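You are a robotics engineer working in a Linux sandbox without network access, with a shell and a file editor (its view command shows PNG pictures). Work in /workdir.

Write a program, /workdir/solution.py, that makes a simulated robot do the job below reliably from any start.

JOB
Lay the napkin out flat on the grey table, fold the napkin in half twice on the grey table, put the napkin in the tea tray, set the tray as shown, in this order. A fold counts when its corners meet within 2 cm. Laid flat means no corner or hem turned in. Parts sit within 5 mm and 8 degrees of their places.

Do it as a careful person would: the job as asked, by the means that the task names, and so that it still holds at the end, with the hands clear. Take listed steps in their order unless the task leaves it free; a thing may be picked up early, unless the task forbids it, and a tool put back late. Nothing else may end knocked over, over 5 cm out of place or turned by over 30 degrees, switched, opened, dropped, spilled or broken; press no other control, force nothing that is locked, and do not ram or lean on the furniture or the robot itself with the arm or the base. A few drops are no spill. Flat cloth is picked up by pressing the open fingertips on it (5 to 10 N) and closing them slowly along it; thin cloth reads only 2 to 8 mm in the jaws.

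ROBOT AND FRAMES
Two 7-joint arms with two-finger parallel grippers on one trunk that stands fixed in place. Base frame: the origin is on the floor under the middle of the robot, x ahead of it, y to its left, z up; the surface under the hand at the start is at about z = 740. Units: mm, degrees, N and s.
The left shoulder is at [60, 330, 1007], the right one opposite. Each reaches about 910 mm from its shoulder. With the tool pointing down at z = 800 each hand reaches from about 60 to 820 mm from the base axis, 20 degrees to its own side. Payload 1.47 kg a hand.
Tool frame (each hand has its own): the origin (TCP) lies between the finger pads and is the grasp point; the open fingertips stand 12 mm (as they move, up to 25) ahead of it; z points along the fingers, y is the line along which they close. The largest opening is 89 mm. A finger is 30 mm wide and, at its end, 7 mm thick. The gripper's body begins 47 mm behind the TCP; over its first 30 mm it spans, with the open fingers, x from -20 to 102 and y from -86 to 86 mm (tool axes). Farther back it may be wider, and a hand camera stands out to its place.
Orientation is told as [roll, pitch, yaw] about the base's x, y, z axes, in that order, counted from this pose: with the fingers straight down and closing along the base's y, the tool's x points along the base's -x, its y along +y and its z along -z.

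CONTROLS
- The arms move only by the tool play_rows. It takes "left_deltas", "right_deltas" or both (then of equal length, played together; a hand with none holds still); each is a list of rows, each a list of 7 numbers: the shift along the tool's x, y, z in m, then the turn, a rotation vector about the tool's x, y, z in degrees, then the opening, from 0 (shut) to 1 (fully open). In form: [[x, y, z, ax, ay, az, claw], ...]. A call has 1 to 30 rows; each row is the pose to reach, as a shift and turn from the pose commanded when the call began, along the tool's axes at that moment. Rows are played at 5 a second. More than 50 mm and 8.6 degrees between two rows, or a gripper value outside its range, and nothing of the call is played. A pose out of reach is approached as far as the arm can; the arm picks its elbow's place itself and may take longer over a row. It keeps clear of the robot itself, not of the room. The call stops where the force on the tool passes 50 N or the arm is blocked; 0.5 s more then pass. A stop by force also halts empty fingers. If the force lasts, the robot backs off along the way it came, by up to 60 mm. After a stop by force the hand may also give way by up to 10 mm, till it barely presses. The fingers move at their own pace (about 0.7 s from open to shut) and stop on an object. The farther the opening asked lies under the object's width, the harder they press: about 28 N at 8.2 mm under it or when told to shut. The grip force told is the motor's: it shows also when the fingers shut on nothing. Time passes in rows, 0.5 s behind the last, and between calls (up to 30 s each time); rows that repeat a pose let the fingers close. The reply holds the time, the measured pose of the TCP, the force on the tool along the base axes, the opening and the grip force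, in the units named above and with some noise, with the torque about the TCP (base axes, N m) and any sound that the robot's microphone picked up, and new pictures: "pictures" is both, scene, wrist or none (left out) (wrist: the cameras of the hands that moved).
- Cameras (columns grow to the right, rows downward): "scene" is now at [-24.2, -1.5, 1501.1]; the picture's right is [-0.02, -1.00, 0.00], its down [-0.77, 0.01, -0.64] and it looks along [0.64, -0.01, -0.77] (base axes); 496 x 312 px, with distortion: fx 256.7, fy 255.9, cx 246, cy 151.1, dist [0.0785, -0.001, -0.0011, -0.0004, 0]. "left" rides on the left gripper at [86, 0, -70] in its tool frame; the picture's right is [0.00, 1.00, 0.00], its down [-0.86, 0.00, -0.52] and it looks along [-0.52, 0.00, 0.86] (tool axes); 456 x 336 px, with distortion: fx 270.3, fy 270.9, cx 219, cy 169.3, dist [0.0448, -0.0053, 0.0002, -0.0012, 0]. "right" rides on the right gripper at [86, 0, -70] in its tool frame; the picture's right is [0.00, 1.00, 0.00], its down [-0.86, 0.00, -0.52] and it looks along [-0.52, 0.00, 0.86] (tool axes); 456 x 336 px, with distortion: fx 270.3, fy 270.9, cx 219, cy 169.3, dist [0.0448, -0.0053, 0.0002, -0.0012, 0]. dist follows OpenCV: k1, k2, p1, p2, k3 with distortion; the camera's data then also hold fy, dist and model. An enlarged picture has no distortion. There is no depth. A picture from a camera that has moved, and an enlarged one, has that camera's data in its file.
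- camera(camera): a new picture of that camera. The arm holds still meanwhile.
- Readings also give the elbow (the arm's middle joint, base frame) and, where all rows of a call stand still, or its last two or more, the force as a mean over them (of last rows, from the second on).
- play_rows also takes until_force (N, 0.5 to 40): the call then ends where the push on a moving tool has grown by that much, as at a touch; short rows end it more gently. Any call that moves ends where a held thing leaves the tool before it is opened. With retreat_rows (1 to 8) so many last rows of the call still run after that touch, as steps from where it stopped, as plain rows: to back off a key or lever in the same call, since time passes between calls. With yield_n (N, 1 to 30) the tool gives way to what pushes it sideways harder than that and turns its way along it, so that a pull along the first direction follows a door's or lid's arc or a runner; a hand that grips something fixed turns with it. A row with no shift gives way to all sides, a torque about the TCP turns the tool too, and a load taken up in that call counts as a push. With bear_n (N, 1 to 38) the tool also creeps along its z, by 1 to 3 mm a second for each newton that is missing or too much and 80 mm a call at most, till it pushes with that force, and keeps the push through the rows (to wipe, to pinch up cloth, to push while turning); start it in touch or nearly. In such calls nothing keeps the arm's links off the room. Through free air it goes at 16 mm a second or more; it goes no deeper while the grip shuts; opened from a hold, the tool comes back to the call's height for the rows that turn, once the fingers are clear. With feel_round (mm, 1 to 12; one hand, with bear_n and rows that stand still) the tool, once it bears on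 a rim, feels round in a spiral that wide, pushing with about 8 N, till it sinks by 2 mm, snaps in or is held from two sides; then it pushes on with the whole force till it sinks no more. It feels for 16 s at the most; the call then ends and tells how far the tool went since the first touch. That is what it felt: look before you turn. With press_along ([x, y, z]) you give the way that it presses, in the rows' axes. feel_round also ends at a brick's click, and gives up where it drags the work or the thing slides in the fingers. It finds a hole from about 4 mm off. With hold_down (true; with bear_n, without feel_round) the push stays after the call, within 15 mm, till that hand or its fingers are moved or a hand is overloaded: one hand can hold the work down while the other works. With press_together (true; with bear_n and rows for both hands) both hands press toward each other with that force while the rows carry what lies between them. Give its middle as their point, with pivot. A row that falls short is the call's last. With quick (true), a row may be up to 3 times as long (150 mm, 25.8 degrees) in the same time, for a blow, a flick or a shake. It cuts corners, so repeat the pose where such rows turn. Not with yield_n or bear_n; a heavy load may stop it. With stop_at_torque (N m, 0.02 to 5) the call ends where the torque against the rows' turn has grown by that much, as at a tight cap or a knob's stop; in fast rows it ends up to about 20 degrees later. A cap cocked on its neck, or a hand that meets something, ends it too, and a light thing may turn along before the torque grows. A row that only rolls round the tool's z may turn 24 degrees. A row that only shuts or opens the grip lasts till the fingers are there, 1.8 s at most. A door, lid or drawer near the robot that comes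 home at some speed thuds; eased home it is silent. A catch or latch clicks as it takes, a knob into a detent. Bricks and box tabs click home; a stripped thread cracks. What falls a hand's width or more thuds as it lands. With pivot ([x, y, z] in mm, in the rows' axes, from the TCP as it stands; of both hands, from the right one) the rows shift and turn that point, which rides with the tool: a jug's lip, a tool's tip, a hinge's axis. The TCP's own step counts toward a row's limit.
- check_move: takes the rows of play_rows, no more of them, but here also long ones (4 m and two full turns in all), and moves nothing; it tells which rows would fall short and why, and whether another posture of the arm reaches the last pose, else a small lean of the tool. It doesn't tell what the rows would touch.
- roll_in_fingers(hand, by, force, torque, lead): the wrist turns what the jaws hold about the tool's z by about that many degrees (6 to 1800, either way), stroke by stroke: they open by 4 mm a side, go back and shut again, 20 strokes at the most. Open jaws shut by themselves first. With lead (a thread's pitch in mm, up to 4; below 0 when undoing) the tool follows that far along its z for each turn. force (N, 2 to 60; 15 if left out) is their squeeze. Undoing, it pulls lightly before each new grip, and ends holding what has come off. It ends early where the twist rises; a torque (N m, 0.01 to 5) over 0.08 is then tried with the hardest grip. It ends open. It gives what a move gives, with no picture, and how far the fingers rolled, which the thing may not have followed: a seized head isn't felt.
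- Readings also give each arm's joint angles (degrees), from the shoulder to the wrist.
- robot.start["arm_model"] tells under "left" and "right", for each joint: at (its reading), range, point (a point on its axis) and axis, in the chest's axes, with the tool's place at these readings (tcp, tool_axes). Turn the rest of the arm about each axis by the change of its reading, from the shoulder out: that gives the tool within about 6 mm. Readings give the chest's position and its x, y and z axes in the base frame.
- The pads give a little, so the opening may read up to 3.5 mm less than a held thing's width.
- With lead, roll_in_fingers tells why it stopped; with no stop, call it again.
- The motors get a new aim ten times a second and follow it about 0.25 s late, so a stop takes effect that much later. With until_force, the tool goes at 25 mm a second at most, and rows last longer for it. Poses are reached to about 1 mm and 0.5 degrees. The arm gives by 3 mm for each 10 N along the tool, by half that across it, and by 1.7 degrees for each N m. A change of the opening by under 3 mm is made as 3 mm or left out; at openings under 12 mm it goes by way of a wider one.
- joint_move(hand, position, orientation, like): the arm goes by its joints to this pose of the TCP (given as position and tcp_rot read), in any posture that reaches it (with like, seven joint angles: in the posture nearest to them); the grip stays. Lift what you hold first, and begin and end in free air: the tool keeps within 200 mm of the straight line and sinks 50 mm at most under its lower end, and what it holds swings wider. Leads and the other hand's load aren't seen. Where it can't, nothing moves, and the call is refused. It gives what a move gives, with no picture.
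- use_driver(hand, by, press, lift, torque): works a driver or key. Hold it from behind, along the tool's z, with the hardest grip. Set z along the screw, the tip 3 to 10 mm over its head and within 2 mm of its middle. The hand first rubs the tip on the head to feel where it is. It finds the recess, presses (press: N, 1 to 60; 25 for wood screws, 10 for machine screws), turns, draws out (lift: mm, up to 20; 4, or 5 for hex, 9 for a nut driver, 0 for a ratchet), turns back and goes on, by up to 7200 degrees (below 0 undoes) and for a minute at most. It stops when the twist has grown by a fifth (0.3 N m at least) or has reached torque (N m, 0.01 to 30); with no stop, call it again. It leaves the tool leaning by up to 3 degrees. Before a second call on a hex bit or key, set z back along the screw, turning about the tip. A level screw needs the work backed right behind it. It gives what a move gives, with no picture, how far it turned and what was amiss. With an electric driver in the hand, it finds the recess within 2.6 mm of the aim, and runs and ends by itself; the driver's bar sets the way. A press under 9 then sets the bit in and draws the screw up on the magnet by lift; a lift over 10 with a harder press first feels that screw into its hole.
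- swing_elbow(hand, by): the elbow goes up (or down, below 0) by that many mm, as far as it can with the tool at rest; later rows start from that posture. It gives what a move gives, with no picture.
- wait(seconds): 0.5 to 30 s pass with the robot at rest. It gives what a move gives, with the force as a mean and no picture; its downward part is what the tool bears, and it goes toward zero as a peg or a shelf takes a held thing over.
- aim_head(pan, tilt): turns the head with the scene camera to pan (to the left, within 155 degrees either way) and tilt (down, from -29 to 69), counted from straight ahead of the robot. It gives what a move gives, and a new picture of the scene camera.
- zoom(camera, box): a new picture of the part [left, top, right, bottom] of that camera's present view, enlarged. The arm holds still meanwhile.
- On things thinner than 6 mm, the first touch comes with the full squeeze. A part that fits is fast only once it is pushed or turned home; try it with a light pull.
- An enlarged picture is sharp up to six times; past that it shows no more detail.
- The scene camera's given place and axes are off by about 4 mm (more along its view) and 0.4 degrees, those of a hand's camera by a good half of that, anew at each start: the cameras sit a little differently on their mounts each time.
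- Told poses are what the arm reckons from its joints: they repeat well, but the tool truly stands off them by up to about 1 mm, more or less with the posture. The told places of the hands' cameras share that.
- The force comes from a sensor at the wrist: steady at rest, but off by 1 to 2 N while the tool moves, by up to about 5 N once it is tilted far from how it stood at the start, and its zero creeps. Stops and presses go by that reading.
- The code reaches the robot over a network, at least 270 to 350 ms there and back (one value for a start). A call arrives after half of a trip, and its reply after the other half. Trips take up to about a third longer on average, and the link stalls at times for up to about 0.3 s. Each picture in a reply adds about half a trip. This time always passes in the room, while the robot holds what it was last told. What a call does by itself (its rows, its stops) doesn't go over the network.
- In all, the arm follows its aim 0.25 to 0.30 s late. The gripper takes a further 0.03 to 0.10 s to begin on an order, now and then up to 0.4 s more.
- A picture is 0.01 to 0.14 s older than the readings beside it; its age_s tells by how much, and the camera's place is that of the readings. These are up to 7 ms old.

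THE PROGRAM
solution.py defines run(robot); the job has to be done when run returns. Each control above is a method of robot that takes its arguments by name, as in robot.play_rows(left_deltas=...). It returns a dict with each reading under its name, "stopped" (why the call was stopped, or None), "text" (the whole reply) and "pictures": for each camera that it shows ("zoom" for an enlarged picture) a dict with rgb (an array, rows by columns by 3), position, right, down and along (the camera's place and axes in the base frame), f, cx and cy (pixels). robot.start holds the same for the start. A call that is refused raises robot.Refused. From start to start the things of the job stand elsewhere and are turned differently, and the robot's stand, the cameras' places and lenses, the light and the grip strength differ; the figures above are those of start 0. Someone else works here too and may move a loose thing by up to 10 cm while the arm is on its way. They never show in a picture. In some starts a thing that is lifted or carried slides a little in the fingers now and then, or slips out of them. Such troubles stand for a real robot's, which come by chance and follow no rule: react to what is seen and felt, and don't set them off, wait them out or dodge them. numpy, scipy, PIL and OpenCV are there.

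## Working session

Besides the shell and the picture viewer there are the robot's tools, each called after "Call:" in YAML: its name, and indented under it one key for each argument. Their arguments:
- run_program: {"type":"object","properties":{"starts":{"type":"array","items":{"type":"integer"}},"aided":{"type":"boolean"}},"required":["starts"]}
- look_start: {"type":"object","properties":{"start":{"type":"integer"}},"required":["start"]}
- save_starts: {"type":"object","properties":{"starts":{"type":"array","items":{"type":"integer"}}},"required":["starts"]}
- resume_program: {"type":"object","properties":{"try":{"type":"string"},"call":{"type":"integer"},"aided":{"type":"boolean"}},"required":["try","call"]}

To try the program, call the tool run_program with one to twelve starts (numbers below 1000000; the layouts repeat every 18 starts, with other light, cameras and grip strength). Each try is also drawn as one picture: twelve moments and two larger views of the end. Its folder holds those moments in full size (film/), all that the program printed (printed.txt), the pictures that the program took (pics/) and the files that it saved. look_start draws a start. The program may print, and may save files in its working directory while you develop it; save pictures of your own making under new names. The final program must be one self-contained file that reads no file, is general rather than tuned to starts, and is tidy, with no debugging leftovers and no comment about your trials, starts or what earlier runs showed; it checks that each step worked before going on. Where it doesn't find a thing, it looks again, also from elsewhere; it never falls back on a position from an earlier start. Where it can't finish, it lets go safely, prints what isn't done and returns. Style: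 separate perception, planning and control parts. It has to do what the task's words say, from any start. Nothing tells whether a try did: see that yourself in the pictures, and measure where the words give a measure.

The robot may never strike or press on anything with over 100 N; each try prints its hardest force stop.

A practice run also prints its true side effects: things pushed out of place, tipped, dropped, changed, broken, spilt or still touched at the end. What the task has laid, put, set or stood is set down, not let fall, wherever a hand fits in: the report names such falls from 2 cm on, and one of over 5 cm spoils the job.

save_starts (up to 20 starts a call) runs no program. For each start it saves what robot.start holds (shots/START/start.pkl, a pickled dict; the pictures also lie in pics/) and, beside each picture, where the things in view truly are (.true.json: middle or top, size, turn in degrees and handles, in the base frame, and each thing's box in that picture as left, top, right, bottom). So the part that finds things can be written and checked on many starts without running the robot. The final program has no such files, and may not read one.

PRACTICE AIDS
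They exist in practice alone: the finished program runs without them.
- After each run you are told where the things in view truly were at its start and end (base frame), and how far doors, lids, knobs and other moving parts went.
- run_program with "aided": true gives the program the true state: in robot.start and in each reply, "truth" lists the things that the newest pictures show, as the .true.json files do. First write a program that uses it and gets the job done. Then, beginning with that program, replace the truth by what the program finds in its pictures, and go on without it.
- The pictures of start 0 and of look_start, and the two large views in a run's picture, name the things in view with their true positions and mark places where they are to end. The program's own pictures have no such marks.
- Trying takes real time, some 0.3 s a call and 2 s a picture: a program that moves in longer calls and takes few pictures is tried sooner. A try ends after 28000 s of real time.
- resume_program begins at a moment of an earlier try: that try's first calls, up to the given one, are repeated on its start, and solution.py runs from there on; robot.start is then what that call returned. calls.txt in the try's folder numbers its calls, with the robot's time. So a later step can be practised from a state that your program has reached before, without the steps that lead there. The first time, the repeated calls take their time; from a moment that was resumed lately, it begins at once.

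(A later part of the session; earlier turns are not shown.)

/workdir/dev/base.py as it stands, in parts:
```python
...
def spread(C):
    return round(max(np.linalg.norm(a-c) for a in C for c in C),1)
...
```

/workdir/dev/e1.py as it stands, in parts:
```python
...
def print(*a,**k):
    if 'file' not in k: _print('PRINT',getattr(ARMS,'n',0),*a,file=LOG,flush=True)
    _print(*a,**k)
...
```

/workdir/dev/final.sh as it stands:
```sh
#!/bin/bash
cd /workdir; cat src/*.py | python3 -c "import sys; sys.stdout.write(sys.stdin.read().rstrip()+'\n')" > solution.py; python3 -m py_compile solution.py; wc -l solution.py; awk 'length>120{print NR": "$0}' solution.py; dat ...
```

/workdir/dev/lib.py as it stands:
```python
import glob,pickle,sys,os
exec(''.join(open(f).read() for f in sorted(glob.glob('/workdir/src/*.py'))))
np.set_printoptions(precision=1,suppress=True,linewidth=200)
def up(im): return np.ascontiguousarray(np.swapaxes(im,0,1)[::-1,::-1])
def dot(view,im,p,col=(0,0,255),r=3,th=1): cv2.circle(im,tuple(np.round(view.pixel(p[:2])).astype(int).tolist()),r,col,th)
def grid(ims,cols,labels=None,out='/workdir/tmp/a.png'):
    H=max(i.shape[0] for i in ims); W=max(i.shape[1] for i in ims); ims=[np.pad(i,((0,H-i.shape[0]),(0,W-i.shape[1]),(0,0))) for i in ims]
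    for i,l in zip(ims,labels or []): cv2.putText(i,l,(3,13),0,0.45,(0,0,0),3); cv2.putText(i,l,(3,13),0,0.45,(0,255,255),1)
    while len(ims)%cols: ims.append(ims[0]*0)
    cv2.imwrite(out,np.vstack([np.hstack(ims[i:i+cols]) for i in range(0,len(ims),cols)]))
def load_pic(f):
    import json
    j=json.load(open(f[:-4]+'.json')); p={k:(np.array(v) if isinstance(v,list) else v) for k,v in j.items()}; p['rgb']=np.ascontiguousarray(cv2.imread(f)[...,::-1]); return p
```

Call:
resume_program:
  try: "100_start429"
  call: 25
  aided: true

```text
start 429: the program ran to its end; ended at 67 s after 4 calls; force stops 0; side effects: none; picture: runs/104_start429/film.png
truly, at the start (base frame, mm): napkin middle [566.0, 354.0, 758.0], its own corners [[534.0, 374.0, 741.0], [585.0, 439.0, 748.0], [691.0, 336.0, 741.0], [519.0, 277.0, 741.0]], 33% lying open; grey table top [650.0, -85.0, 740.0], turned 90.0 degrees; tea tray top [598.0, -349.0, 745.0], turned -88.0 degrees; tea tray middle [596.0, -299.0, 749.0], turned -88.0 degrees; red saucer middle [406.0, -66.0, 752.0], turned 90.0 degrees; green tea beaker middle [408.0, -279.0, 774.0], turned -156.0 degrees; red saucer middle [396.0, -193.0, 756.0], turned -91.0 degrees; green tea beaker middle [416.0, -488.0, 765.0], turned 171.0 degrees; copper tea caddy middle [408.0, -416.0, 779.0], turned 85.0 degrees; cup board middle [395.0, -257.0, 744.0], turned -91.0 degrees
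truly, at the end (base frame, mm): napkin middle [463.0, 168.0, 742.0], its own corners [[361.0, 175.0, 742.0], [552.0, 359.0, 741.0], [631.0, 86.0, 741.0], [362.0, -2.0, 745.0]], 81% lying open; tea tray top [598.0, -349.0, 745.0], turned -88.0 degrees; tea tray middle [596.0, -299.0, 749.0], turned -88.0 degrees; red saucer middle [406.0, -66.0, 752.0], turned 90.0 degrees; green tea beaker middle [408.0, -279.0, 774.0], turned -156.0 degrees; red saucer middle [396.0, -193.0, 756.0], turned -91.0 degrees; green tea beaker middle [416.0, -488.0, 765.0], turned 171.0 degrees; copper tea caddy middle [408.0, -416.0, 779.0], turned 85.0 degrees; cup board middle [395.0, -257.0, 744.0], turned -91.0 degrees
```

```bash
cd /workdir && cat runs/104_start429/log.txt; bash dev/final.sh; cat src/52_tray_steps.py
```

```text
rise left n 2 [552.7 339.2 855.   90.    0.2   0.2  60. ] F [-0.1, -0.5, 0.2] w 60.5 j [19, 13, -20, 121, 6, 46, 85]
rise right n 2 [375.6  34.9 854.4  89.9   0.1   0.2  60. ] F [0.1, 0.2, -0.1] w 60.5 j [22, 12, 28, 124, -8, 46, -35]
risen n 4 t 65.5 [[361, 175, 2], [552, 359, 1], [631, 86, 1], [362, -2, 5]] 0.81 770.0 w 60.5 60.5
1766 solution.py
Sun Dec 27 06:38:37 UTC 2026
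# ----------------------------------------------------------------------------
# Steps: the tea set
# ----------------------------------------------------------------------------

SETTING = ((SAUCER, 1), (SAUCER, -1), (BEAKER, 1), (BEAKER, -1), (CADDY, 0))  # parts and their rings, in order
SET_SAUCER = SAUCER._replace(level=TRAY_FLOOR + SAUCER.height, least=0.2)     # glare can make it pale
STANDS_ON = {SAUCER: WIDE_RING, BEAKER: SET_SAUCER, CADDY: SMALL_RING}
SET_BEAKER = 39.0                # height of a beaker's middle on its saucer
GRIP_HEIGHT = 32.0               # of the fingertips over the table, on a beaker or the caddy
CARRY_HEIGHT = 80.0              # of a carried part's foot
ON_PLACE = (0.0, 2.6, 3.1, 3.6)  # how far off its place a part may be seen, by how often it has been set down there


class TrayWork:
    """Finds the tray and sets the parts on it, with the right hand."""

    def __init__(self, arms, room):
        self.arms, self.room = arms, room
        self.grey = self.tray = None
        self.parts = {}                  # for each kind, where such parts were last seen
        self.offsets = {}                # for each ring, how far from its expected place a close look has shown it
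        self.placings = Counter()        # for each part and ring, how often in a row the hand has set it down there
        self.blanks = []                 # the places where a close look has not shown the part that was expected
        self.missed = []                 # the poses in which the hand has tried to take a part since it last held one

    def picture(self):
        return self.arms.picture("right")

    def survey(self, wanted, name):
        """Looks over the table, from one place after another, until wanted gives something."""
        near, tray = self.room.near, None
        for y in (-300, -520, -80, 140):
            self.arms.swing("right", camera_at(over_table([near + 140, y], 520), azimuth([300, y + 300]) * 0.8))
            picture = self.picture()
            self.grey = table_grey(picture, near) if self.grey is None else self.grey
            tray = tray or find_tray(picture, self.grey, near)
            self.tray = tray or self.tray
            self.parts = {kind: [place for place in find_circles(picture, self.grey, kind, picture["position"][:2], 420)
                                 if place[0] > near] for kind in (SAUCER, BEAKER)}
            self.parts[BEAKER] += [place for place in find_patches(picture, self.grey, near, greenness)
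                                   if all(distance(place, rim) > 40 for rim in self.parts[BEAKER])]
            self.parts[CADDY] = sorted(find_patches(picture, self.grey, near, copperness), key=self.doubt)[:1]
            found = wanted()
            if found:
                return found
        raise Failed(f"no {name} is to be seen")

    def doubt(self, place):
        return sum(distance(place, blank) < 30 for blank in self.blanks)

    def find_tray(self):
        self.tray = None
        return self.survey(lambda: self.tray, "tray")

    def confirm_tray(self):
        """Tells where the tray stands now, as the hand's camera sees it from where it is."""
        picture = self.picture()
        if not find_circles(picture, self.grey, SMALL_RING, self.tray.ring(0), 12):
            self.tray = find_tray(picture, self.grey, self.room.near)
        if self.tray is None:
            raise Failed("the tray is not where it was seen")
        return self.tray

    def loose(self, kind, ring):
        """The parts of that kind that are not on another ring, the surest and the nearest to this one first."""
        taken = [self.tray.ring(k) for other, k in SETTING if other is kind and k != ring]
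        return sorted((place for place in self.parts[kind] if all(distance(place, t) > 20 for t in taken)),
                      key=lambda place: (self.doubt(place), distance(place, self.tray.ring(ring))))

    def others(self, part, kinds):
        return [place for kind in kinds for place in self.parts[kind] if distance(place, part.place) > 35]

    def calibrate(self):
        """Sees the small ring with the hand turned two ways: the difference tells how the camera sits."""
        ring, pictures, places = self.find_tray().ring(0), [], []
        for turn in (-25, 65):
            self.arms.go("right", camera_at(over_table(ring, 250), headings_at(ring)[0] + turn))
            pictures.append(self.picture())
            places += find_circles(pictures[-1], self.grey, SMALL_RING, ring, 15)[:1]
        if len(places) < 2:
            raise Failed("the small ring is not where the tray was seen")
        self.arms.calibrate("right", pictures, places)

    def astray(self, place):
        """Whether a beaker is on the tray, but not on a saucer's ring."""
        return self.tray.heights(place) > 0 and min(distance(place, self.tray.ring(k)) for k in (-1, 1)) > 10

    def outline(self, kind, place, picture):
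        """Takes a second picture of a part, from aslant, and finds how it stands or lies."""
        pose = view_from_above(place)
        lean = pose[4:6] * 0.1 + lean_to_reach("right", over_table(place, 120))
        self.arms.go("right", tcp_at(over_table(place, 140), pose[3], lean, FULL_OPEN))
        patches = find_patches(picture, self.grey, self.room.near, COLOURING[kind])
        return find_body([picture, self.picture()], kind, next((p for p in patches if distance(p, place) < 25), place))

    def locate(self, kind, place):
        """Looks closely at the part near a place. Gives the part and the picture from above it."""
        for _ in range(2):
            self.arms.go("right", view_from_above(place))
            picture = self.picture()
            part = kind.lines and next(map(Part, find_circles(picture, self.grey, kind, place, 35)), None)
            if kind in PROFILE and (part is None or self.astray(part.place)):
                body = self.outline(kind, place, picture)
                part = body if part is None or (body and not body.stands) else part
            if part is None:
                break
            if distance(part.place, place) < 20:
                return part, picture
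            place = part.place
        self.blanks.append(place)
        raise Failed(f"the {kind.name} is not where it was seen")

    def shut_on(self, kind, width, pose):
        self.arms.go("right", *[opened(pose, width + change) for change in (8, 3, -2, -9, -9, -9)])
        if not -5 < self.arms.width("right") - width < 4:
            raise Failed(f"the {kind.name} is not in the fingers")
        self.missed.clear()

    def pick(self, kind, place, heading, lean, play):
        """Takes an upright part. Gives the most by which its foot may lie under the fingertips."""
        def above(height):
            return opened(holding(kind, place, height, heading, lean), 2 * kind.radius + play)

        self.missed.append(above(GRIP_HEIGHT))
        self.arms.go("right", above(110), above(74))
        met = self.arms.creep("right", above(-8 if kind is SAUCER else GRIP_HEIGHT))
        pose = self.arms.pose("right")
        if kind is SAUCER and met and pose[2] < above(12)[2]:
            pose = shifted(self.arms.measured("right"), [0, 0, 1.5 + play / 4])
        elif met:
            raise Failed(f"a finger met something beside the {kind.name}")
        self.shut_on(kind, 2 * kind.radius, pose)
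        return pose[2] - above(0)[2]

    def set_down(self, kind, width, pose):
        """Lowers the held part towards the pose until it rests, and lets go of it."""
        if not self.arms.creep("right", pose):
            raise Failed(f"the {kind.name} met no ground")
        pose = self.arms.measured("right")
        self.arms.go("right", *[opened(pose, width + change) for change in (-2, 3, 9, 9)])
        back = -55 * axes_of(pose)[:, 2] if np.hypot(*pose[4:6]) > 25 else np.zeros(3)
        pose = opened(shifted(pose, back), width + 9)
        self.arms.go("right", pose, shifted(pose, [0, 0, TABLE + 130 - pose[2]]), step=25)

    def stand_up(self, kind, part):
        """Takes a part to the free table and rests it upright there, or else on its side. Tells where."""
        others = self.others(part, PROFILE)
        turning = min([*turnings(kind, part, self.tray, others), *by_its_ends(kind, part, others)],
                      key=lambda way: way.cost + 100 * sum(alike(way.take, pose) for pose in self.missed))
        take, put = turning.take, resting(kind, turning, self.room, others)
        back = -axes_of(take)[:, 2]
        self.missed.append(take)
        self.arms.go("right", shifted(take, 50 * back + [0, 0, 70]), shifted(take, 50 * back))
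        if self.arms.creep("right", take) and distance(self.arms.measured("right")[:3], take[:3]) > 6:
            raise Failed(f"a finger met something beside the {kind.name}")
        take = shifted(self.arms.measured("right"), back)
        self.shut_on(kind, turning.width, take)
        self.arms.go("right", opened(shifted(take, [0, 0, 80]), put[6]), shifted(put, [0, 0, 85]),
                     shifted(put, [0, 0, 24]), step=35, turn=6)
        self.set_down(kind, turning.width, shifted(put, [0, 0, -20]))
        return (put[:3] + FALLEN_GRIP * axes_of(put)[:, 2])[:2]

    def upright(self, kind, place):
        """Locates the part near a place, after standing it up if it has fallen."""
        for _ in range(5):
            part, picture = self.locate(kind, place)
            if part.stands:
                return part, picture
            place = self.stand_up(kind, part)
        raise Failed(f"the {kind.name} does not stand")

    def aim(self, kind, ring):
        """Looks down on the ring, or the saucer, that the part is to stand on. Tells its middle."""
        for _ in range(2):
            place = self.tray.ring(ring)
            pose = view_from_above(place)
            self.arms.go("right", shifted(pose, [*-25 * unit(pose[3]), 0]))
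            for centre in find_circles(self.picture(), self.grey, STANDS_ON[kind], place, 30):
                return centre
            self.find_tray()
        raise Failed(f"the place for the {kind.name} is not to be seen")

    def carry(self, kind, part, picture, goal):
        """Takes an upright part to its goal and sets it down, or puts it back if the goal is no longer there."""
        facing = (self.tray.row + 90) % 180 - 90
        lean = 1.15 * np.linalg.norm(lean_to_reach("right", over_table(goal, CARRY_HEIGHT + GRIP_HEIGHT)))
        ground = partial(ground_heights, picture, self.grey, self.tray)
        heading = facing
        if distance(part.place, goal) > 5:
            heading = grasp_heading(kind, part.place, lean, self.others(part, self.parts), ground)
        play = 10 if kind is SAUCER and self.tray.heights(part.place) else 16
        depth = self.pick(kind, part.place, heading, lean, play)

        def held(place, heading, foot):
            return opened(holding(kind, place, foot + depth, heading, lean), 2 * kind.radius - 9)

        def put(place, heading):
            self.arms.go("right", held(place, heading, CARRY_HEIGHT), held(place, heading, 22), step=30)
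            self.set_down(kind, 2 * kind.radius, held(place, heading, -14))

        self.arms.go("right", held(part.place, heading, CARRY_HEIGHT), held(goal, facing, CARRY_HEIGHT), step=35)
        if all(distance(seen, goal) > 5 for seen in find_circles(self.picture(), self.grey, STANDS_ON[kind], goal, 20)):
            put(part.place, heading)
            raise Failed(f"the place for the {kind.name} has moved")
        put(goal, facing)

    def nudge(self, saucer):
        """Sets the shut fingertips in a saucer that lies against a rim, and slides it clear. Tells where to."""
        def tips(place, height):
            return tips_at(over_table(place, height), headings_at(goal)[0], lean_to_reach("right", over_table(goal, 0)))

        goal = clear_of_rims(self.tray, saucer.place, self.others(saucer, self.parts))
        if distance(goal, saucer.place) > 3:
            self.arms.go("right", tips(saucer.place, 110), tips(saucer.place, 40), step=25)
            self.arms.creep("right", tips(saucer.place, 5))
            height = self.arms.measured("right")[2] - tips(saucer.place, 0)[2]
            self.arms.go("right", *[tips(place, height) for place in (saucer.place, goal, goal)], step=4, bear_n=3)
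            self.arms.rise(["right"], 70, 0)
        return goal

    def set_part(self, kind, ring):
        """Brings a part to its ring, and corrects it until it is seen to sit there."""
        place = self.survey(lambda: self.loose(kind, ring), kind.name)[0]
        if ring not in self.offsets or distance(place, self.tray.ring(ring)) > 25:
            self.offsets[ring] = self.aim(kind, ring) - self.tray.ring(ring)
        goal = self.tray.ring(ring) + self.offsets[ring]
        for _ in range(4):
            part, picture = self.upright(kind, place)
            if distance(part.place, goal) < ON_PLACE[self.placings[kind, ring]]:
                return
            placings = self.placings.pop((kind, ring), 0)
            if kind is SAUCER and any(distance(pose[:2], part.place) < 35 for pose in self.missed):
                part, picture = self.locate(kind, self.nudge(part))
            elif kind is BEAKER and placings:  # it may sit tilted in its saucer, and would stay so in the fingers
                part, picture = self.upright(kind, self.stand_up(kind, Part(over_table(part.place, SET_BEAKER))))
            self.carry(kind, part, picture, goal)
            self.placings[kind, ring] = min(placings + 1, len(ON_PLACE) - 1)
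            place = goal
        raise Failed(f"the {kind.name} does not sit in its place")

    def set_tray(self):
        """Stands up what lies on the tray, sets the parts, and looks again at those that may have been disturbed."""
        self.find_tray()
        for kind in PROFILE:
            for k, place in enumerate(self.parts[kind]):
                if self.tray.heights(place):
                    self.parts[kind][k] = self.upright(kind, place)[0].place
        for kind, ring in SETTING + SETTING[2:]:
            if kind is not SAUCER or all(distance(place, self.tray.ring(ring)) > 30 for place in self.parts[BEAKER]):
                self.set_part(kind, ring)
```

Call:
run_program:
  starts: [429,432,433,434,435,436,437,438,439,440,441,442]

```text
start 429: the program ran to its end; ended at 591 s after 274 calls; force stops 0; side effects: none; picture: runs/105_start429/film.png
truly, at the start (base frame, mm): napkin middle [566.0, 354.0, 758.0], its own corners [[534.0, 374.0, 741.0], [585.0, 439.0, 748.0], [691.0, 336.0, 741.0], [519.0, 277.0, 741.0]], 33% lying open; grey table top [650.0, -85.0, 740.0], turned 90.0 degrees; tea tray top [598.0, -349.0, 745.0], turned -88.0 degrees; tea tray middle [596.0, -299.0, 749.0], turned -88.0 degrees; red saucer middle [406.0, -66.0, 752.0], turned 90.0 degrees; green tea beaker middle [408.0, -279.0, 774.0], turned -156.0 degrees; red saucer middle [396.0, -193.0, 756.0], turned -91.0 degrees; green tea beaker middle [416.0, -488.0, 765.0], turned 171.0 degrees; copper tea caddy middle [408.0, -416.0, 779.0], turned 85.0 degrees; cup board middle [395.0, -257.0, 744.0], turned -91.0 degrees
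truly, at the end (base frame, mm): napkin middle [595.0, -339.0, 747.0], its own corners [[668.0, -406.0, 747.0], [667.0, -404.0, 746.0], [672.0, -402.0, 755.0], [667.0, -403.0, 748.0]], 27% lying open; grey table top [650.0, -85.0, 740.0], turned 90.0 degrees; tea tray top [598.0, -349.0, 745.0], turned -88.0 degrees; tea tray middle [596.0, -299.0, 749.0], turned -88.0 degrees; red saucer middle [517.0, -194.0, 752.0], turned 4.0 degrees; green tea beaker middle [662.0, -188.0, 779.0], turned -162.0 degrees; red saucer middle [663.0, -188.0, 752.0], turned 178.0 degrees; green tea beaker middle [516.0, -192.0, 779.0], turned -133.0 degrees; copper tea caddy middle [590.0, -190.0, 775.0], turned 101.0 degrees; cup board middle [395.0, -257.0, 744.0], turned -91.0 degrees
Done: the napkin lies folded in the tray, and the tray is set.

start 432: the program ran to its end; ended at 595 s after 269 calls; force stops 0; side effects: none; picture: runs/105_start432/film.png
truly, at the start (base frame, mm): napkin middle [649.0, 396.0, 759.0], its own corners [[604.0, 395.0, 742.0], [635.0, 484.0, 752.0], [712.0, 349.0, 785.0], [630.0, 299.0, 741.0]], 28% lying open; grey table top [750.0, -35.0, 740.0], turned 90.0 degrees; tea tray top [669.0, -277.0, 745.0], turned -94.0 degrees; tea tray middle [672.0, -228.0, 749.0], turned -94.0 degrees; red saucer middle [492.0, -37.0, 756.0], turned -118.0 degrees; green tea beaker middle [492.0, -218.0, 774.0], turned -90.0 degrees; red saucer middle [492.0, -146.0, 756.0], turned -90.0 degrees; green tea beaker middle [492.0, -286.0, 774.0], turned -90.0 degrees; copper tea caddy middle [492.0, -354.0, 779.0], turned -90.0 degrees; cup board middle [492.0, -210.0, 744.0], turned -90.0 degrees
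truly, at the end (base frame, mm): napkin middle [670.0, -262.0, 747.0], its own corners [[733.0, -337.0, 747.0], [733.0, -331.0, 746.0], [741.0, -333.0, 748.0], [739.0, -338.0, 747.0]], 26% lying open; grey table top [750.0, -35.0, 740.0], turned 90.0 degrees; tea tray top [669.0, -277.0, 745.0], turned -94.0 degrees; tea tray middle [672.0, -228.0, 749.0], turned -94.0 degrees; red saucer middle [606.0, -115.0, 752.0], turned 144.0 degrees; green tea beaker middle [752.0, -122.0, 779.0], turned -157.0 degrees; red saucer middle [752.0, -123.0, 752.0], turned 173.0 degrees; green tea beaker middle [606.0, -114.0, 779.0], turned -159.0 degrees; copper tea caddy middle [679.0, -119.0, 775.0], turned -89.0 degrees; cup board middle [490.0, -210.0, 744.0], turned -89.0 degrees
truly, parts that move: green mailer left front ear turns from 90 (shut) to 0 (open) degrees: -0 at the start, -0 to -0 on the way, -0 at the end
Done: the napkin lies folded in the tray, and the tray is set.

start 433: the program ran to its end; ended at 659 s after 299 calls; force stops 0; side effects: none; picture: runs/105_start433/film.png
truly, at the start (base frame, mm): napkin middle [562.0, 254.0, 758.0], its own corners [[488.0, 256.0, 741.0], [553.0, 337.0, 747.0], [694.0, 296.0, 741.0], [535.0, 155.0, 741.0]], 33% lying open; grey table top [700.0, -185.0, 740.0], turned 90.0 degrees; tea tray top [642.0, -423.0, 745.0], turned -92.0 degrees; tea tray middle [644.0, -373.0, 749.0], turned -92.0 degrees; red saucer middle [444.0, -207.0, 756.0], turned -89.0 degrees; green tea beaker middle [446.0, -354.0, 774.0], turned -89.0 degrees; red saucer middle [445.0, -282.0, 756.0], turned -89.0 degrees; green tea beaker middle [447.0, -422.0, 774.0], turned -89.0 degrees; copper tea caddy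 middle [456.0, -545.0, 774.0], turned 178.0 degrees; cup board middle [446.0, -346.0, 744.0], turned -89.0 degrees
truly, at the end (base frame, mm): napkin middle [638.0, -415.0, 747.0], its own corners [[706.0, -489.0, 747.0], [705.0, -484.0, 746.0], [707.0, -484.0, 748.0], [706.0, -489.0, 748.0]], 26% lying open; grey table top [700.0, -185.0, 740.0], turned 90.0 degrees; tea tray top [642.0, -422.0, 745.0], turned -92.0 degrees; tea tray middle [644.0, -372.0, 749.0], turned -92.0 degrees; red saucer middle [576.0, -261.0, 752.0], turned -179.0 degrees; green tea beaker middle [722.0, -264.0, 779.0], turned -37.0 degrees; red saucer middle [722.0, -265.0, 752.0], turned -177.0 degrees; green tea beaker middle [576.0, -259.0, 779.0], turned -78.0 degrees; copper tea caddy middle [647.0, -262.0, 775.0], turned -104.0 degrees; cup board middle [446.0, -346.0, 744.0], turned -89.0 degrees
Done: the napkin lies folded in the tray, and the tray is set.

start 434: the program ran to its end; ended at 573 s after 271 calls; force stops 0; side effects: none; picture: runs/105_start434/film.png
truly, at the start (base frame, mm): napkin middle [491.0, 306.0, 759.0], its own corners [[437.0, 328.0, 741.0], [508.0, 400.0, 746.0], [610.0, 293.0, 745.0], [447.0, 232.0, 743.0]], 34% lying open; grey table top [650.0, -185.0, 740.0], turned 90.0 degrees; tea tray top [599.0, -429.0, 745.0], turned -93.0 degrees; tea tray middle [601.0, -379.0, 749.0], turned -93.0 degrees; red saucer middle [407.0, -183.0, 755.0], turned -28.0 degrees; green tea beaker middle [392.0, -368.0, 774.0], turned -90.0 degrees; red saucer middle [392.0, -296.0, 756.0], turned -90.0 degrees; green tea beaker middle [401.0, -592.0, 765.0], turned -126.0 degrees; copper tea caddy middle [392.0, -504.0,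 779.0], turned -90.0 degrees; cup board middle [392.0, -360.0, 744.0], turned -90.0 degrees
truly, at the end (base frame, mm): napkin middle [597.0, -418.0, 747.0], its own corners [[663.0, -494.0, 749.0], [662.0, -488.0, 746.0], [667.0, -489.0, 752.0], [660.0, -492.0, 752.0]], 27% lying open; grey table top [650.0, -185.0, 740.0], turned 90.0 degrees; tea tray top [599.0, -429.0, 745.0], turned -93.0 degrees; tea tray middle [601.0, -379.0, 749.0], turned -93.0 degrees; red saucer middle [535.0, -267.0, 752.0], turned -91.0 degrees; green tea beaker middle [680.0, -277.0, 779.0], turned -106.0 degrees; red saucer middle [681.0, -277.0, 752.0], turned -179.0 degrees; green tea beaker middle [535.0, -268.0, 779.0], turned -90.0 degrees; copper tea caddy middle [607.0, -273.0, 775.0], turned -65.0 degrees; cup board middle [389.0, -360.0, 744.0], turned -89.0 degrees
Trying again: the beaker is not in the fingers.
Done: the napkin lies folded in the tray, and the tray is set.

start 435: the program ran to its end; ended at 553 s after 256 calls; force stops 0; side effects: none; picture: runs/105_start435/film.png
truly, at the start (base frame, mm): napkin middle [423.0, 373.0, 759.0], its own corners [[384.0, 388.0, 741.0], [456.0, 447.0, 746.0], [547.0, 358.0, 755.0], [359.0, 281.0, 741.0]], 33% lying open; grey table top [600.0, -85.0, 740.0], turned 90.0 degrees; tea tray top [528.0, -315.0, 745.0], turned -90.0 degrees; tea tray middle [528.0, -265.0, 749.0], turned -90.0 degrees; red saucer middle [530.0, -32.0, 747.0], turned -64.0 degrees; green tea beaker middle [342.0, -268.0, 774.0], turned -90.0 degrees; red saucer middle [342.0, -196.0, 756.0], turned -90.0 degrees; green tea beaker middle [360.0, -370.0, 774.0], turned 72.0 degrees; copper tea caddy middle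 [386.0, -475.0, 770.0], turned 126.0 degrees; cup board middle [342.0, -260.0, 744.0], turned -90.0 degrees; tea tray leaflet middle [793.0, 39.0, 873.0], turned -94.0 degrees
truly, at the end (base frame, mm): napkin middle [528.0, -304.0, 747.0], its own corners [[598.0, -377.0, 747.0], [596.0, -370.0, 746.0], [603.0, -372.0, 748.0], [597.0, -376.0, 748.0]], 27% lying open; grey table top [600.0, -85.0, 740.0], turned 90.0 degrees; tea tray top [528.0, -315.0, 745.0], turned -90.0 degrees; tea tray middle [528.0, -265.0, 749.0], turned -90.0 degrees; red saucer middle [601.0, -157.0, 752.0], turned -97.0 degrees; green tea beaker middle [603.0, -158.0, 779.0], turned -132.0 degrees; red saucer middle [457.0, -157.0, 752.0], turned -174.0 degrees; green tea beaker middle [456.0, -158.0, 779.0], turned 70.0 degrees; copper tea caddy middle [528.0, -157.0, 775.0], turned 150.0 degrees; cup board middle [342.0, -260.0, 744.0], turned -90.0 degrees
Done: the napkin lies folded in the tray, and the tray is set.

start 436: the program ran to its end; ended at 646 s after 293 calls; force stops 0; side effects: none; picture: runs/105_start436/film.png
truly, at the start (base frame, mm): napkin middle [588.0, 355.0, 759.0], its own corners [[508.0, 356.0, 741.0], [582.0, 435.0, 751.0], [721.0, 398.0, 741.0], [540.0, 274.0, 742.0]], 32% lying open; grey table top [700.0, -85.0, 740.0], turned 90.0 degrees; tea tray top [625.0, -358.0, 745.0], turned -88.0 degrees; tea tray middle [624.0, -308.0, 749.0], turned -88.0 degrees; red saucer middle [458.0, -86.0, 756.0], turned -73.0 degrees; green tea beaker middle [442.0, -268.0, 774.0], turned -90.0 degrees; red saucer middle [442.0, -196.0, 756.0], turned -90.0 degrees; green tea beaker middle [442.0, -336.0, 774.0], turned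 -90.0 degrees; copper tea caddy middle [442.0, -404.0, 779.0], turned -90.0 degrees; cup board middle [442.0, -260.0, 744.0], turned -90.0 degrees
truly, at the end (base frame, mm): napkin middle [614.0, -349.0, 747.0], its own corners [[688.0, -409.0, 748.0], [688.0, -417.0, 749.0], [684.0, -420.0, 749.0], [688.0, -419.0, 748.0]], 26% lying open; grey table top [700.0, -85.0, 740.0], turned 90.0 degrees; tea tray top [625.0, -358.0, 745.0], turned -88.0 degrees; tea tray middle [623.0, -308.0, 749.0], turned -88.0 degrees; red saucer middle [546.0, -202.0, 752.0], turned -133.0 degrees; green tea beaker middle [691.0, -199.0, 779.0], turned -147.0 degrees; red saucer middle [692.0, -199.0, 752.0], turned -177.0 degrees; green tea beaker middle [544.0, -203.0, 779.0], turned -25.0 degrees; copper tea caddy middle [619.0, -201.0, 775.0], turned -79.0 degrees; cup board middle [438.0, -261.0, 744.0], turned -88.0 degrees
Done: the napkin lies folded in the tray, and the tray is set.

start 437: the program ran to its end; ended at 587 s after 290 calls; force stops 0; side effects: none; picture: runs/105_start437/film.png
truly, at the start (base frame, mm): napkin middle [630.0, 164.0, 759.0], its own corners [[588.0, 214.0, 750.0], [688.0, 228.0, 746.0], [744.0, 111.0, 741.0], [573.0, 102.0, 743.0]], 33% lying open; grey table top [750.0, -235.0, 740.0], turned 90.0 degrees; tea tray top [684.0, -475.0, 745.0], turned -91.0 degrees; tea tray middle [685.0, -425.0, 749.0], turned -91.0 degrees; red saucer middle [502.0, -143.0, 747.0], turned -31.0 degrees; green tea beaker middle [492.0, -418.0, 774.0], turned -90.0 degrees; red saucer middle [492.0, -346.0, 756.0], turned -90.0 degrees; green tea beaker middle [503.0, -503.0, 774.0], turned -147.0 degrees; copper tea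 caddy middle [510.0, -636.0, 770.0], turned 136.0 degrees; cup board middle [492.0, -410.0, 744.0], turned -90.0 degrees
truly, at the end (base frame, mm): napkin middle [681.0, -466.0, 748.0], its own corners [[752.0, -538.0, 748.0], [755.0, -521.0, 746.0], [747.0, -537.0, 749.0], [748.0, -540.0, 748.0]], 26% lying open; grey table top [750.0, -235.0, 740.0], turned 90.0 degrees; tea tray top [684.0, -475.0, 745.0], turned -91.0 degrees; tea tray middle [685.0, -425.0, 749.0], turned -91.0 degrees; red saucer middle [614.0, -316.0, 752.0], turned -55.0 degrees; green tea beaker middle [763.0, -318.0, 779.0], turned -51.0 degrees; red saucer middle [761.0, -318.0, 752.0], turned 2.0 degrees; green tea beaker middle [614.0, -316.0, 779.0], turned -127.0 degrees; copper tea caddy middle [686.0, -317.0, 775.0], turned 172.0 degrees; cup board middle [492.0, -410.0, 744.0], turned -90.0 degrees
Trying again: the beaker is not where it was seen.
Trying again: what was held has slipped out.
Done: the napkin lies folded in the tray, and the tray is set.

start 438: the program ran to its end; ended at 681 s after 299 calls; force stops 0; side effects: none; picture: runs/105_start438/film.png
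truly, at the start (base frame, mm): napkin middle [536.0, 261.0, 757.0], its own corners [[479.0, 323.0, 750.0], [558.0, 343.0, 752.0], [664.0, 244.0, 741.0], [463.0, 182.0, 741.0]], 34% lying open; grey table top [650.0, -185.0, 740.0], turned 90.0 degrees; tea tray top [582.0, -462.0, 745.0], turned -85.0 degrees; tea tray middle [578.0, -412.0, 749.0], turned -85.0 degrees; red saucer middle [392.0, -220.0, 756.0], turned -90.0 degrees; green tea beaker middle [392.0, -368.0, 774.0], turned -90.0 degrees; red saucer middle [392.0, -296.0, 756.0], turned -90.0 degrees; green tea beaker middle [392.0, -436.0, 774.0], turned -90.0 degrees; copper tea caddy middle [395.0, -589.0, 770.0], turned 39.0 degrees; cup board middle [392.0, -360.0, 744.0], turned -90.0 degrees
truly, at the end (base frame, mm): napkin middle [580.0, -451.0, 747.0], its own corners [[655.0, -518.0, 748.0], [657.0, -510.0, 746.0], [662.0, -510.0, 748.0], [659.0, -515.0, 748.0]], 27% lying open; grey table top [650.0, -185.0, 740.0], turned 90.0 degrees; tea tray top [582.0, -462.0, 745.0], turned -85.0 degrees; tea tray middle [578.0, -412.0, 749.0], turned -85.0 degrees; red saucer middle [496.0, -312.0, 752.0], turned -173.0 degrees; green tea beaker middle [643.0, -298.0, 779.0], turned -19.0 degrees; red saucer middle [641.0, -298.0, 752.0], turned -163.0 degrees; green tea beaker middle [496.0, -312.0, 779.0], turned -71.0 degrees; copper tea caddy middle [569.0, -305.0, 775.0], turned 81.0 degrees; cup board middle [392.0, -360.0, 744.0], turned -90.0 degrees
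Trying again: what was held has slipped out.
Done: the napkin lies folded in the tray, and the tray is set.

start 439: the program ran to its end; ended at 673 s after 325 calls; force stops 0; side effects: none; picture: runs/105_start439/film.png
truly, at the start (base frame, mm): napkin middle [511.0, 256.0, 761.0], its own corners [[458.0, 283.0, 741.0], [546.0, 337.0, 746.0], [605.0, 231.0, 767.0], [462.0, 174.0, 742.0]], 33% lying open; grey table top [650.0, -235.0, 740.0], turned 90.0 degrees; tea tray top [607.0, -469.0, 745.0], turned -90.0 degrees; tea tray middle [607.0, -419.0, 749.0], turned -90.0 degrees; red saucer middle [392.0, -270.0, 756.0], turned -90.0 degrees; green tea beaker middle [415.0, -419.0, 774.0], turned -19.0 degrees; red saucer middle [392.0, -346.0, 756.0], turned -90.0 degrees; green tea beaker middle [417.0, -639.0, 765.0], turned -41.0 degrees; copper tea caddy middle [469.0, -495.0, 771.0], turned 71.0 degrees; cup board middle [392.0, -410.0, 744.0], turned -90.0 degrees
truly, at the end (base frame, mm): napkin middle [599.0, -457.0, 747.0], its own corners [[672.0, -527.0, 747.0], [671.0, -522.0, 746.0], [673.0, -521.0, 748.0], [671.0, -526.0, 748.0]], 27% lying open; grey table top [650.0, -235.0, 740.0], turned 90.0 degrees; tea tray top [607.0, -469.0, 745.0], turned -90.0 degrees; tea tray middle [607.0, -419.0, 749.0], turned -90.0 degrees; red saucer middle [536.0, -310.0, 752.0], turned -1.0 degrees; green tea beaker middle [680.0, -310.0, 779.0], turned -5.0 degrees; red saucer middle [681.0, -310.0, 752.0], turned 4.0 degrees; green tea beaker middle [535.0, -309.0, 779.0], turned 1.0 degrees; copper tea caddy middle [606.0, -311.0, 775.0], turned 44.0 degrees; cup board middle [393.0, -410.0, 744.0], turned -90.0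 degrees
Done: the napkin lies folded in the tray, and the tray is set.

start 440: the program ran to its end; ended at 615 s after 284 calls; force stops 0; side effects: none; picture: runs/105_start440/film.png
truly, at the start (base frame, mm): napkin middle [606.0, 389.0, 758.0], its own corners [[557.0, 414.0, 741.0], [623.0, 482.0, 755.0], [736.0, 383.0, 741.0], [553.0, 331.0, 741.0]], 33% lying open; grey table top [800.0, -85.0, 740.0], turned 90.0 degrees; tea tray top [740.0, -330.0, 745.0], turned -95.0 degrees; tea tray middle [744.0, -280.0, 749.0], turned -95.0 degrees; red saucer middle [606.0, -27.0, 747.0], turned 66.0 degrees; green tea beaker middle [542.0, -281.0, 774.0], turned -89.0 degrees; red saucer middle [542.0, -209.0, 756.0], turned -89.0 degrees; green tea beaker middle [543.0, -349.0, 774.0], turned -89.0 degrees; copper tea caddy middle [557.0, -503.0, 762.0], turned -177.0 degrees; cup board middle [542.0, -273.0, 744.0], turned -89.0 degrees
truly, at the end (base frame, mm): napkin middle [747.0, -330.0, 747.0], its own corners [[826.0, -396.0, 746.0], [827.0, -387.0, 746.0], [817.0, -394.0, 752.0], [821.0, -399.0, 746.0]], 27% lying open; grey table top [800.0, -85.0, 740.0], turned 90.0 degrees; tea tray top [740.0, -330.0, 745.0], turned -95.0 degrees; tea tray middle [745.0, -281.0, 749.0], turned -95.0 degrees; green tea beaker middle [829.0, -181.0, 779.0], turned -160.0 degrees; red saucer middle [682.0, -168.0, 752.0], turned -178.0 degrees; green tea beaker middle [682.0, -169.0, 779.0], turned -92.0 degrees; copper tea caddy middle [754.0, -174.0, 775.0], turned -140.0 degrees; cup board middle [542.0, -273.0, 744.0], turned -89.0 degrees
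truly, parts that move: green mailer left front ear turns from 90 (shut) to 0 (open) degrees: -0 at the start, -0 to -0 on the way, -0 at the end
Done: the napkin lies folded in the tray, and the tray is set.

start 441: the program ran to its end; ended at 576 s after 253 calls; force stops 0; side effects: none; picture: runs/105_start441/film.png
truly, at the start (base frame, mm): napkin middle [492.0, 276.0, 756.0], its own corners [[419.0, 277.0, 741.0], [498.0, 358.0, 748.0], [640.0, 265.0, 741.0], [499.0, 182.0, 743.0]], 33% lying open; grey table top [600.0, -185.0, 740.0], turned 90.0 degrees; tea tray top [536.0, -421.0, 745.0], turned -93.0 degrees; tea tray middle [538.0, -371.0, 749.0], turned -93.0 degrees; red saucer middle [341.0, -187.0, 756.0], turned -21.0 degrees; green tea beaker middle [342.0, -368.0, 774.0], turned -90.0 degrees; red saucer middle [342.0, -296.0, 756.0], turned -90.0 degrees; green tea beaker middle [342.0, -436.0, 774.0], turned -90.0 degrees; copper tea caddy middle [391.0, -586.0, 770.0], turned 116.0 degrees; cup board middle [342.0, -360.0, 744.0], turned -90.0 degrees
truly, at the end (base frame, mm): napkin middle [537.0, -415.0, 747.0], its own corners [[605.0, -489.0, 747.0], [601.0, -484.0, 746.0], [609.0, -485.0, 748.0], [601.0, -490.0, 749.0]], 26% lying open; grey table top [600.0, -185.0, 740.0], turned 90.0 degrees; tea tray top [536.0, -420.0, 745.0], turned -93.0 degrees; tea tray middle [538.0, -371.0, 749.0], turned -93.0 degrees; red saucer middle [470.0, -260.0, 752.0], turned -102.0 degrees; green tea beaker middle [615.0, -267.0, 779.0], turned -25.0 degrees; red saucer middle [616.0, -267.0, 752.0], turned -11.0 degrees; green tea beaker middle [468.0, -261.0, 779.0], turned -72.0 degrees; copper tea caddy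 middle [543.0, -264.0, 775.0], turned 150.0 degrees; cup board middle [342.0, -360.0, 744.0], turned -90.0 degrees
Done: the napkin lies folded in the tray, and the tray is set.

start 442: the program ran to its end; ended at 609 s after 273 calls; force stops 0; side effects: none; picture: runs/105_start442/film.png
truly, at the start (base frame, mm): napkin middle [531.0, 195.0, 758.0], its own corners [[509.0, 224.0, 741.0], [587.0, 261.0, 759.0], [638.0, 106.0, 741.0], [457.0, 156.0, 742.0]], 34% lying open; grey table top [650.0, -235.0, 740.0], turned 90.0 degrees; tea tray top [604.0, -490.0, 745.0], turned -90.0 degrees; tea tray middle [604.0, -440.0, 749.0], turned -90.0 degrees; red saucer middle [407.0, -214.0, 752.0], turned 100.0 degrees; green tea beaker middle [392.0, -418.0, 774.0], turned -90.0 degrees; red saucer middle [392.0, -346.0, 756.0], turned -90.0 degrees; green tea beaker middle [415.0, -486.0, 774.0], turned -94.0 degrees; copper tea caddy middle [430.0, -632.0, 770.0], turned -152.0 degrees; cup board middle [392.0, -410.0, 744.0], turned -90.0 degrees
truly, at the end (base frame, mm): napkin middle [595.0, -479.0, 747.0], its own corners [[664.0, -549.0, 747.0], [664.0, -545.0, 746.0], [670.0, -542.0, 756.0], [668.0, -547.0, 757.0]], 27% lying open; grey table top [650.0, -235.0, 740.0], turned 90.0 degrees; tea tray top [604.0, -490.0, 745.0], turned -90.0 degrees; tea tray middle [604.0, -440.0, 749.0], turned -90.0 degrees; red saucer middle [531.0, -332.0, 752.0], turned 26.0 degrees; green tea beaker middle [676.0, -332.0, 779.0], turned 165.0 degrees; red saucer middle [677.0, -333.0, 752.0], turned -176.0 degrees; green tea beaker middle [531.0, -331.0, 779.0], turned -70.0 degrees; copper tea caddy middle [605.0, -332.0, 775.0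], turned -113.0 degrees; cup board middle [389.0, -410.0, 744.0], turned -89.0 degrees
Done: the napkin lies folded in the tray, and the tray is set.
```

```bash
cd /workdir && cp solution.py tmp/solution_105.py; cat dev/ends.py; ls runs/105_start437; cat runs/105_start437/printed.txt
```

```text
exec(open('/workdir/dev/lib.py').read())
ims=[];L=[]
for d in [d for a in sys.argv[3:] for d in sorted(glob.glob(f'/workdir/runs/{a}*'))]:
    if 'GAPS3' not in open(d+'/log.txt').read(): continue
    f=sorted(glob.glob(d+'/look_*.pkl'))[-1]; D=pickle.load(open(f,'rb')); T=[t for t in D['truth'] if t['name']=='napkin'][0]
    v=TopView(D['pic'],T['centre'],112,float(sys.argv[2]),748); im=up(v.rgb[:,:,::-1].copy())
    for k,q in enumerate(T['own_corners']):
        u=(len(im)-1-v.pixel(q[:2])[::-1]).round().astype(int).tolist(); cv2.circle(im,u,2,(0,0,255),1); cv2.putText(im,f'{k}',(u[0]+3,u[1]),0,0.35,(255,0,0),1)
    ims.append(im); L.append(d[14:17]+':'+d.split('start')[-1])
grid(ims,int(sys.argv[1]),L)
calls.txt
film
film.png
pics
printed.txt
solution.py
Trying again: the beaker is not where it was seen.
Trying again: what was held has slipped out.
Done: the napkin lies folded in the tray, and the tray is set.
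```

View /workdir/runs/105_start437/film.png

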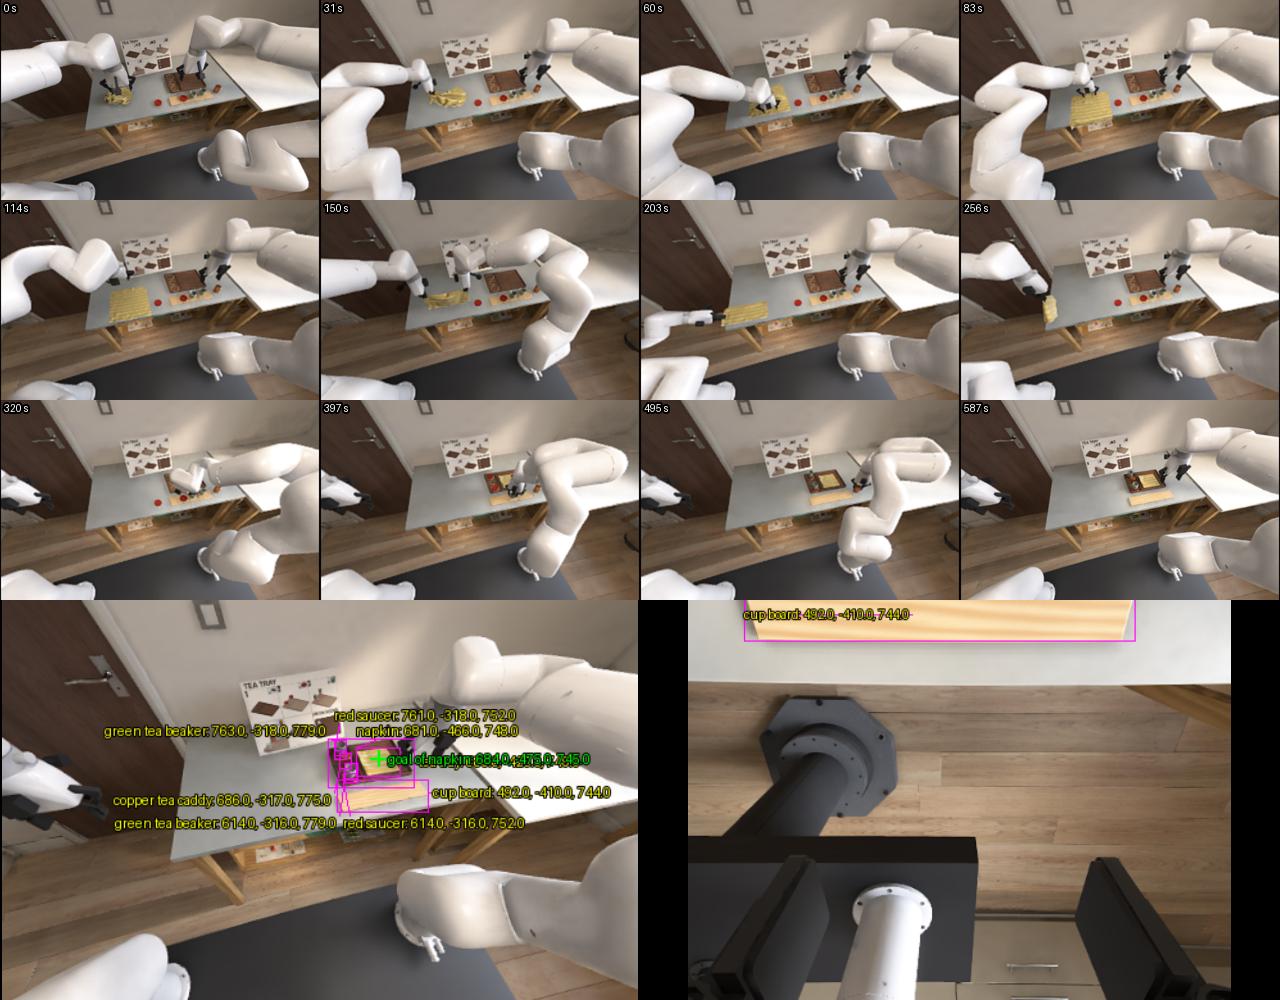

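```bash
cd /workdir && cat > dev/spread.py <<'EOF'
import numpy as np,sys
def sp(C):
    C=np.array(C,float); return np.linalg.norm(C[:,None]-C[None],axis=2).max()
def off(mid,turn,parts):
    t=np.radians(turn); left=-np.array([np.cos(t),np.sin(t)]); row=np.array([left[1],-left[0]])
    rings=[np.array(mid)+108*left+k*73*row for k in(-1,0,1)]
    return [round(min(np.linalg.norm(np.array(p)-r) for r in rings),1) for p in parts]
EOF
python3 - <<'EOF'
exec(open('/workdir/dev/spread.py').read())
D={429:([[668,-406,747],[667,-404,746],[672,-402,755],[667,-403,748]],(596,-299),-88,[(517,-194),(662,-188),(663,-188),(516,-192),(590,-190)]),
432:([[733,-337,747],[733,-331,746],[741,-333,748],[739,-338,747]],(672,-228),-94,[(606,-115),(752,-122),(752,-123),(606,-114),(679,-119)]),
433:([[706,-489,747],[705,-484,746],[707,-484,748],[706,-489,748]],(644,-372),-92,[(576,-261),(722,-264),(722,-265),(576,-259),(647,-262)]),
434:([[663,-494,749],[662,-488,746],[667,-489,752],[660,-492,752]],(601,-379),-93,[(535,-267),(680,-277),(681,-277),(535,-268),(607,-273)]),
435:([[598,-377,747],[596,-370,746],[603,-372,748],[597,-376,748]],(528,-265),-90,[(601,-157),(603,-158),(457,-157),(456,-158),(528,-157)]),
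436:([[688,-409,748],[688,-417,749],[684,-420,749],[688,-419,748]],(623,-308),-88,[(546,-202),(691,-199),(692,-199),(544,-203),(619,-201)]),
437:([[752,-538,748],[755,-521,746],[747,-537,749],[748,-540,748]],(685,-425),-91,[(614,-316),(763,-318),(761,-318),(614,-316),(686,-317)]),
438:([[655,-518,748],[657,-510,746],[662,-510,748],[659,-515,748]],(578,-412),-85,[(496,-312),(643,-298),(641,-298),(496,-312),(569,-305)]),
439:([[672,-527,747],[671,-522,746],[673,-521,748],[671,-526,748]],(607,-419),-90,[(536,-310),(680,-310),(681,-310),(535,-309),(606,-311)]),
440:([[826,-396,746],[827,-387,746],[817,-394,752],[821,-399,746]],(745,-281),-95,[(829,-181),(682,-168),(682,-169),(754,-174)]),
441:([[605,-489,747],[601,-484,746],[609,-485,748],[601,-490,749]],(538,-371),-93,[(470,-260),(615,-267),(616,-267),(468,-261),(543,-264)]),
442:([[664,-549,747],[664,-545,746],[670,-542,756],[668,-547,757]],(604,-440),-90,[(531,-332),(676,-332),(677,-333),(531,-331),(605,-332)])}
for k,(C,m,t,P) in D.items(): print(k,round(sp(C),1),off(m,t,P))
EOF
grep camera runs/105_start437/calls.txt | awk '{printf "%s@%s ",$1,$2}'; echo; ls runs/105_start437/pics | grep png | tr '\n' ' '
```

```text
429 10.5 [np.float64(2.3), np.float64(3.2), np.float64(2.2), np.float64(3.7), np.float64(2.5)]
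432 9.3 [np.float64(0.7), np.float64(3.4), np.float64(2.4), np.float64(1.4), np.float64(1.4)]
433 5.5 [np.float64(1.3), np.float64(2.9), np.float64(2.1), np.float64(2.8), np.float64(2.2)]
434 7.9 [np.float64(1.3), np.float64(2.1), np.float64(2.5), np.float64(1.4), np.float64(1.9)]
435 7.5 [np.float64(0.0), np.float64(2.2), np.float64(2.0), np.float64(1.4), np.float64(0.0)]
436 11.7 [np.float64(0.7), np.float64(1.9), np.float64(1.5), np.float64(2.3), np.float64(1.0)]
437 20.3 [np.float64(0.3), np.float64(3.1), np.float64(1.2), np.float64(0.3), np.float64(0.9)]
438 10.6 [np.float64(1.2), np.float64(1.7), np.float64(0.3), np.float64(1.2), np.float64(0.7)]
439 6.2 [np.float64(2.2), np.float64(1.0), np.float64(1.4), np.float64(2.2), np.float64(1.0)]
440 13.6 [np.float64(2.2), np.float64(1.0), np.float64(2.0), np.float64(0.7)]
441 9.5 [np.float64(1.0), np.float64(1.6), np.float64(0.6), np.float64(3.2), np.float64(1.1)]
442 12.9 [np.float64(0.0), np.float64(1.0), np.float64(1.0), np.float64(1.0), np.float64(1.0)]
3@8.1 5@11.7 12@26.7 19@41.5 26@56.5 33@68.6 40@79.9 47@92.6 54@114.2 56@118.4 58@122.7 60@124.5 66@144.4 67@144.9 74@168.9 76@172.3 83@188.9 93@215.9 96@220.4 99@225.1 106@238.2 120@279.4 126@296.8 128@299.2 130@302.6 132@307.4 134@310.6 136@312.7 138@317.0 140@319.9 145@335.6 151@346.0 153@348.7 155@351.9 157@354.3 162@368.8 168@379.4 170@382.0 172@385.5 174@388.7 179@401.2 185@410.8 187@413.4 189@416.7 191@419.4 193@421.6 196@426.9 198@430.5 200@433.2 202@436.5 204@439.2 206@443.0 208@445.8 210@449.1 212@452.2 217@464.2 223@473.9 225@476.5 227@479.9 229@483.1 231@486.1 239@503.0 241@506.3 243@508.5 245@511.2 247@514.7 249@517.4 251@520.7 253@523.4 255@526.8 257@530.1 259@532.4 264@545.2 270@554.8 272@556.9 274@560.4 276@564.0 278@566.7 280@570.0 282@572.5 284@575.8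 286@578.0 288@580.8 
000_left.png 000_right.png 000_scene.png 004_left.png 006_left.png 015_left.png 024_left.png 033_left.png 042_left.png 051_left.png 060_left.png 070_left.png 072_left.png 075_left.png 077_left.png 085_left.png 086_right.png 095_left.png 098_left.png 106_left.png 119_left.png 122_right.png 125_left.png 133_left.png 150_right.png 157_right.png 159_right.png 161_right.png 164_right.png 166_right.png 168_right.png 170_right.png 173_right.png 178_right.png 185_right.png 187_right.png 189_right.png 191_right.png 197_right.png 204_right.png 206_right.png 208_right.png 210_right.png 216_right.png 222_right.png 224_right.png 226_right.png 229_right.png 231_right.png 234_right.png 236_right.png 238_right.png 240_right.png 242_right.png 245_right.png 247_right.png 249_right.png 251_right.png 256_right.png 263_right.png 265_right.png 267_right.png 269_right.png 271_right.png 280_right.png 282_right.png 284_right.png 286_right.png 288_right.png 290_right.png 292_right.png 295_right.png 297_right.png 299_right.png 301_right.png 306_right.png 313_right.png 315_right.png 317_right.png 319_right.png 321_right.png 323_right.png 325_right.png 327_right.png 329_right.png 332_right.png 
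```

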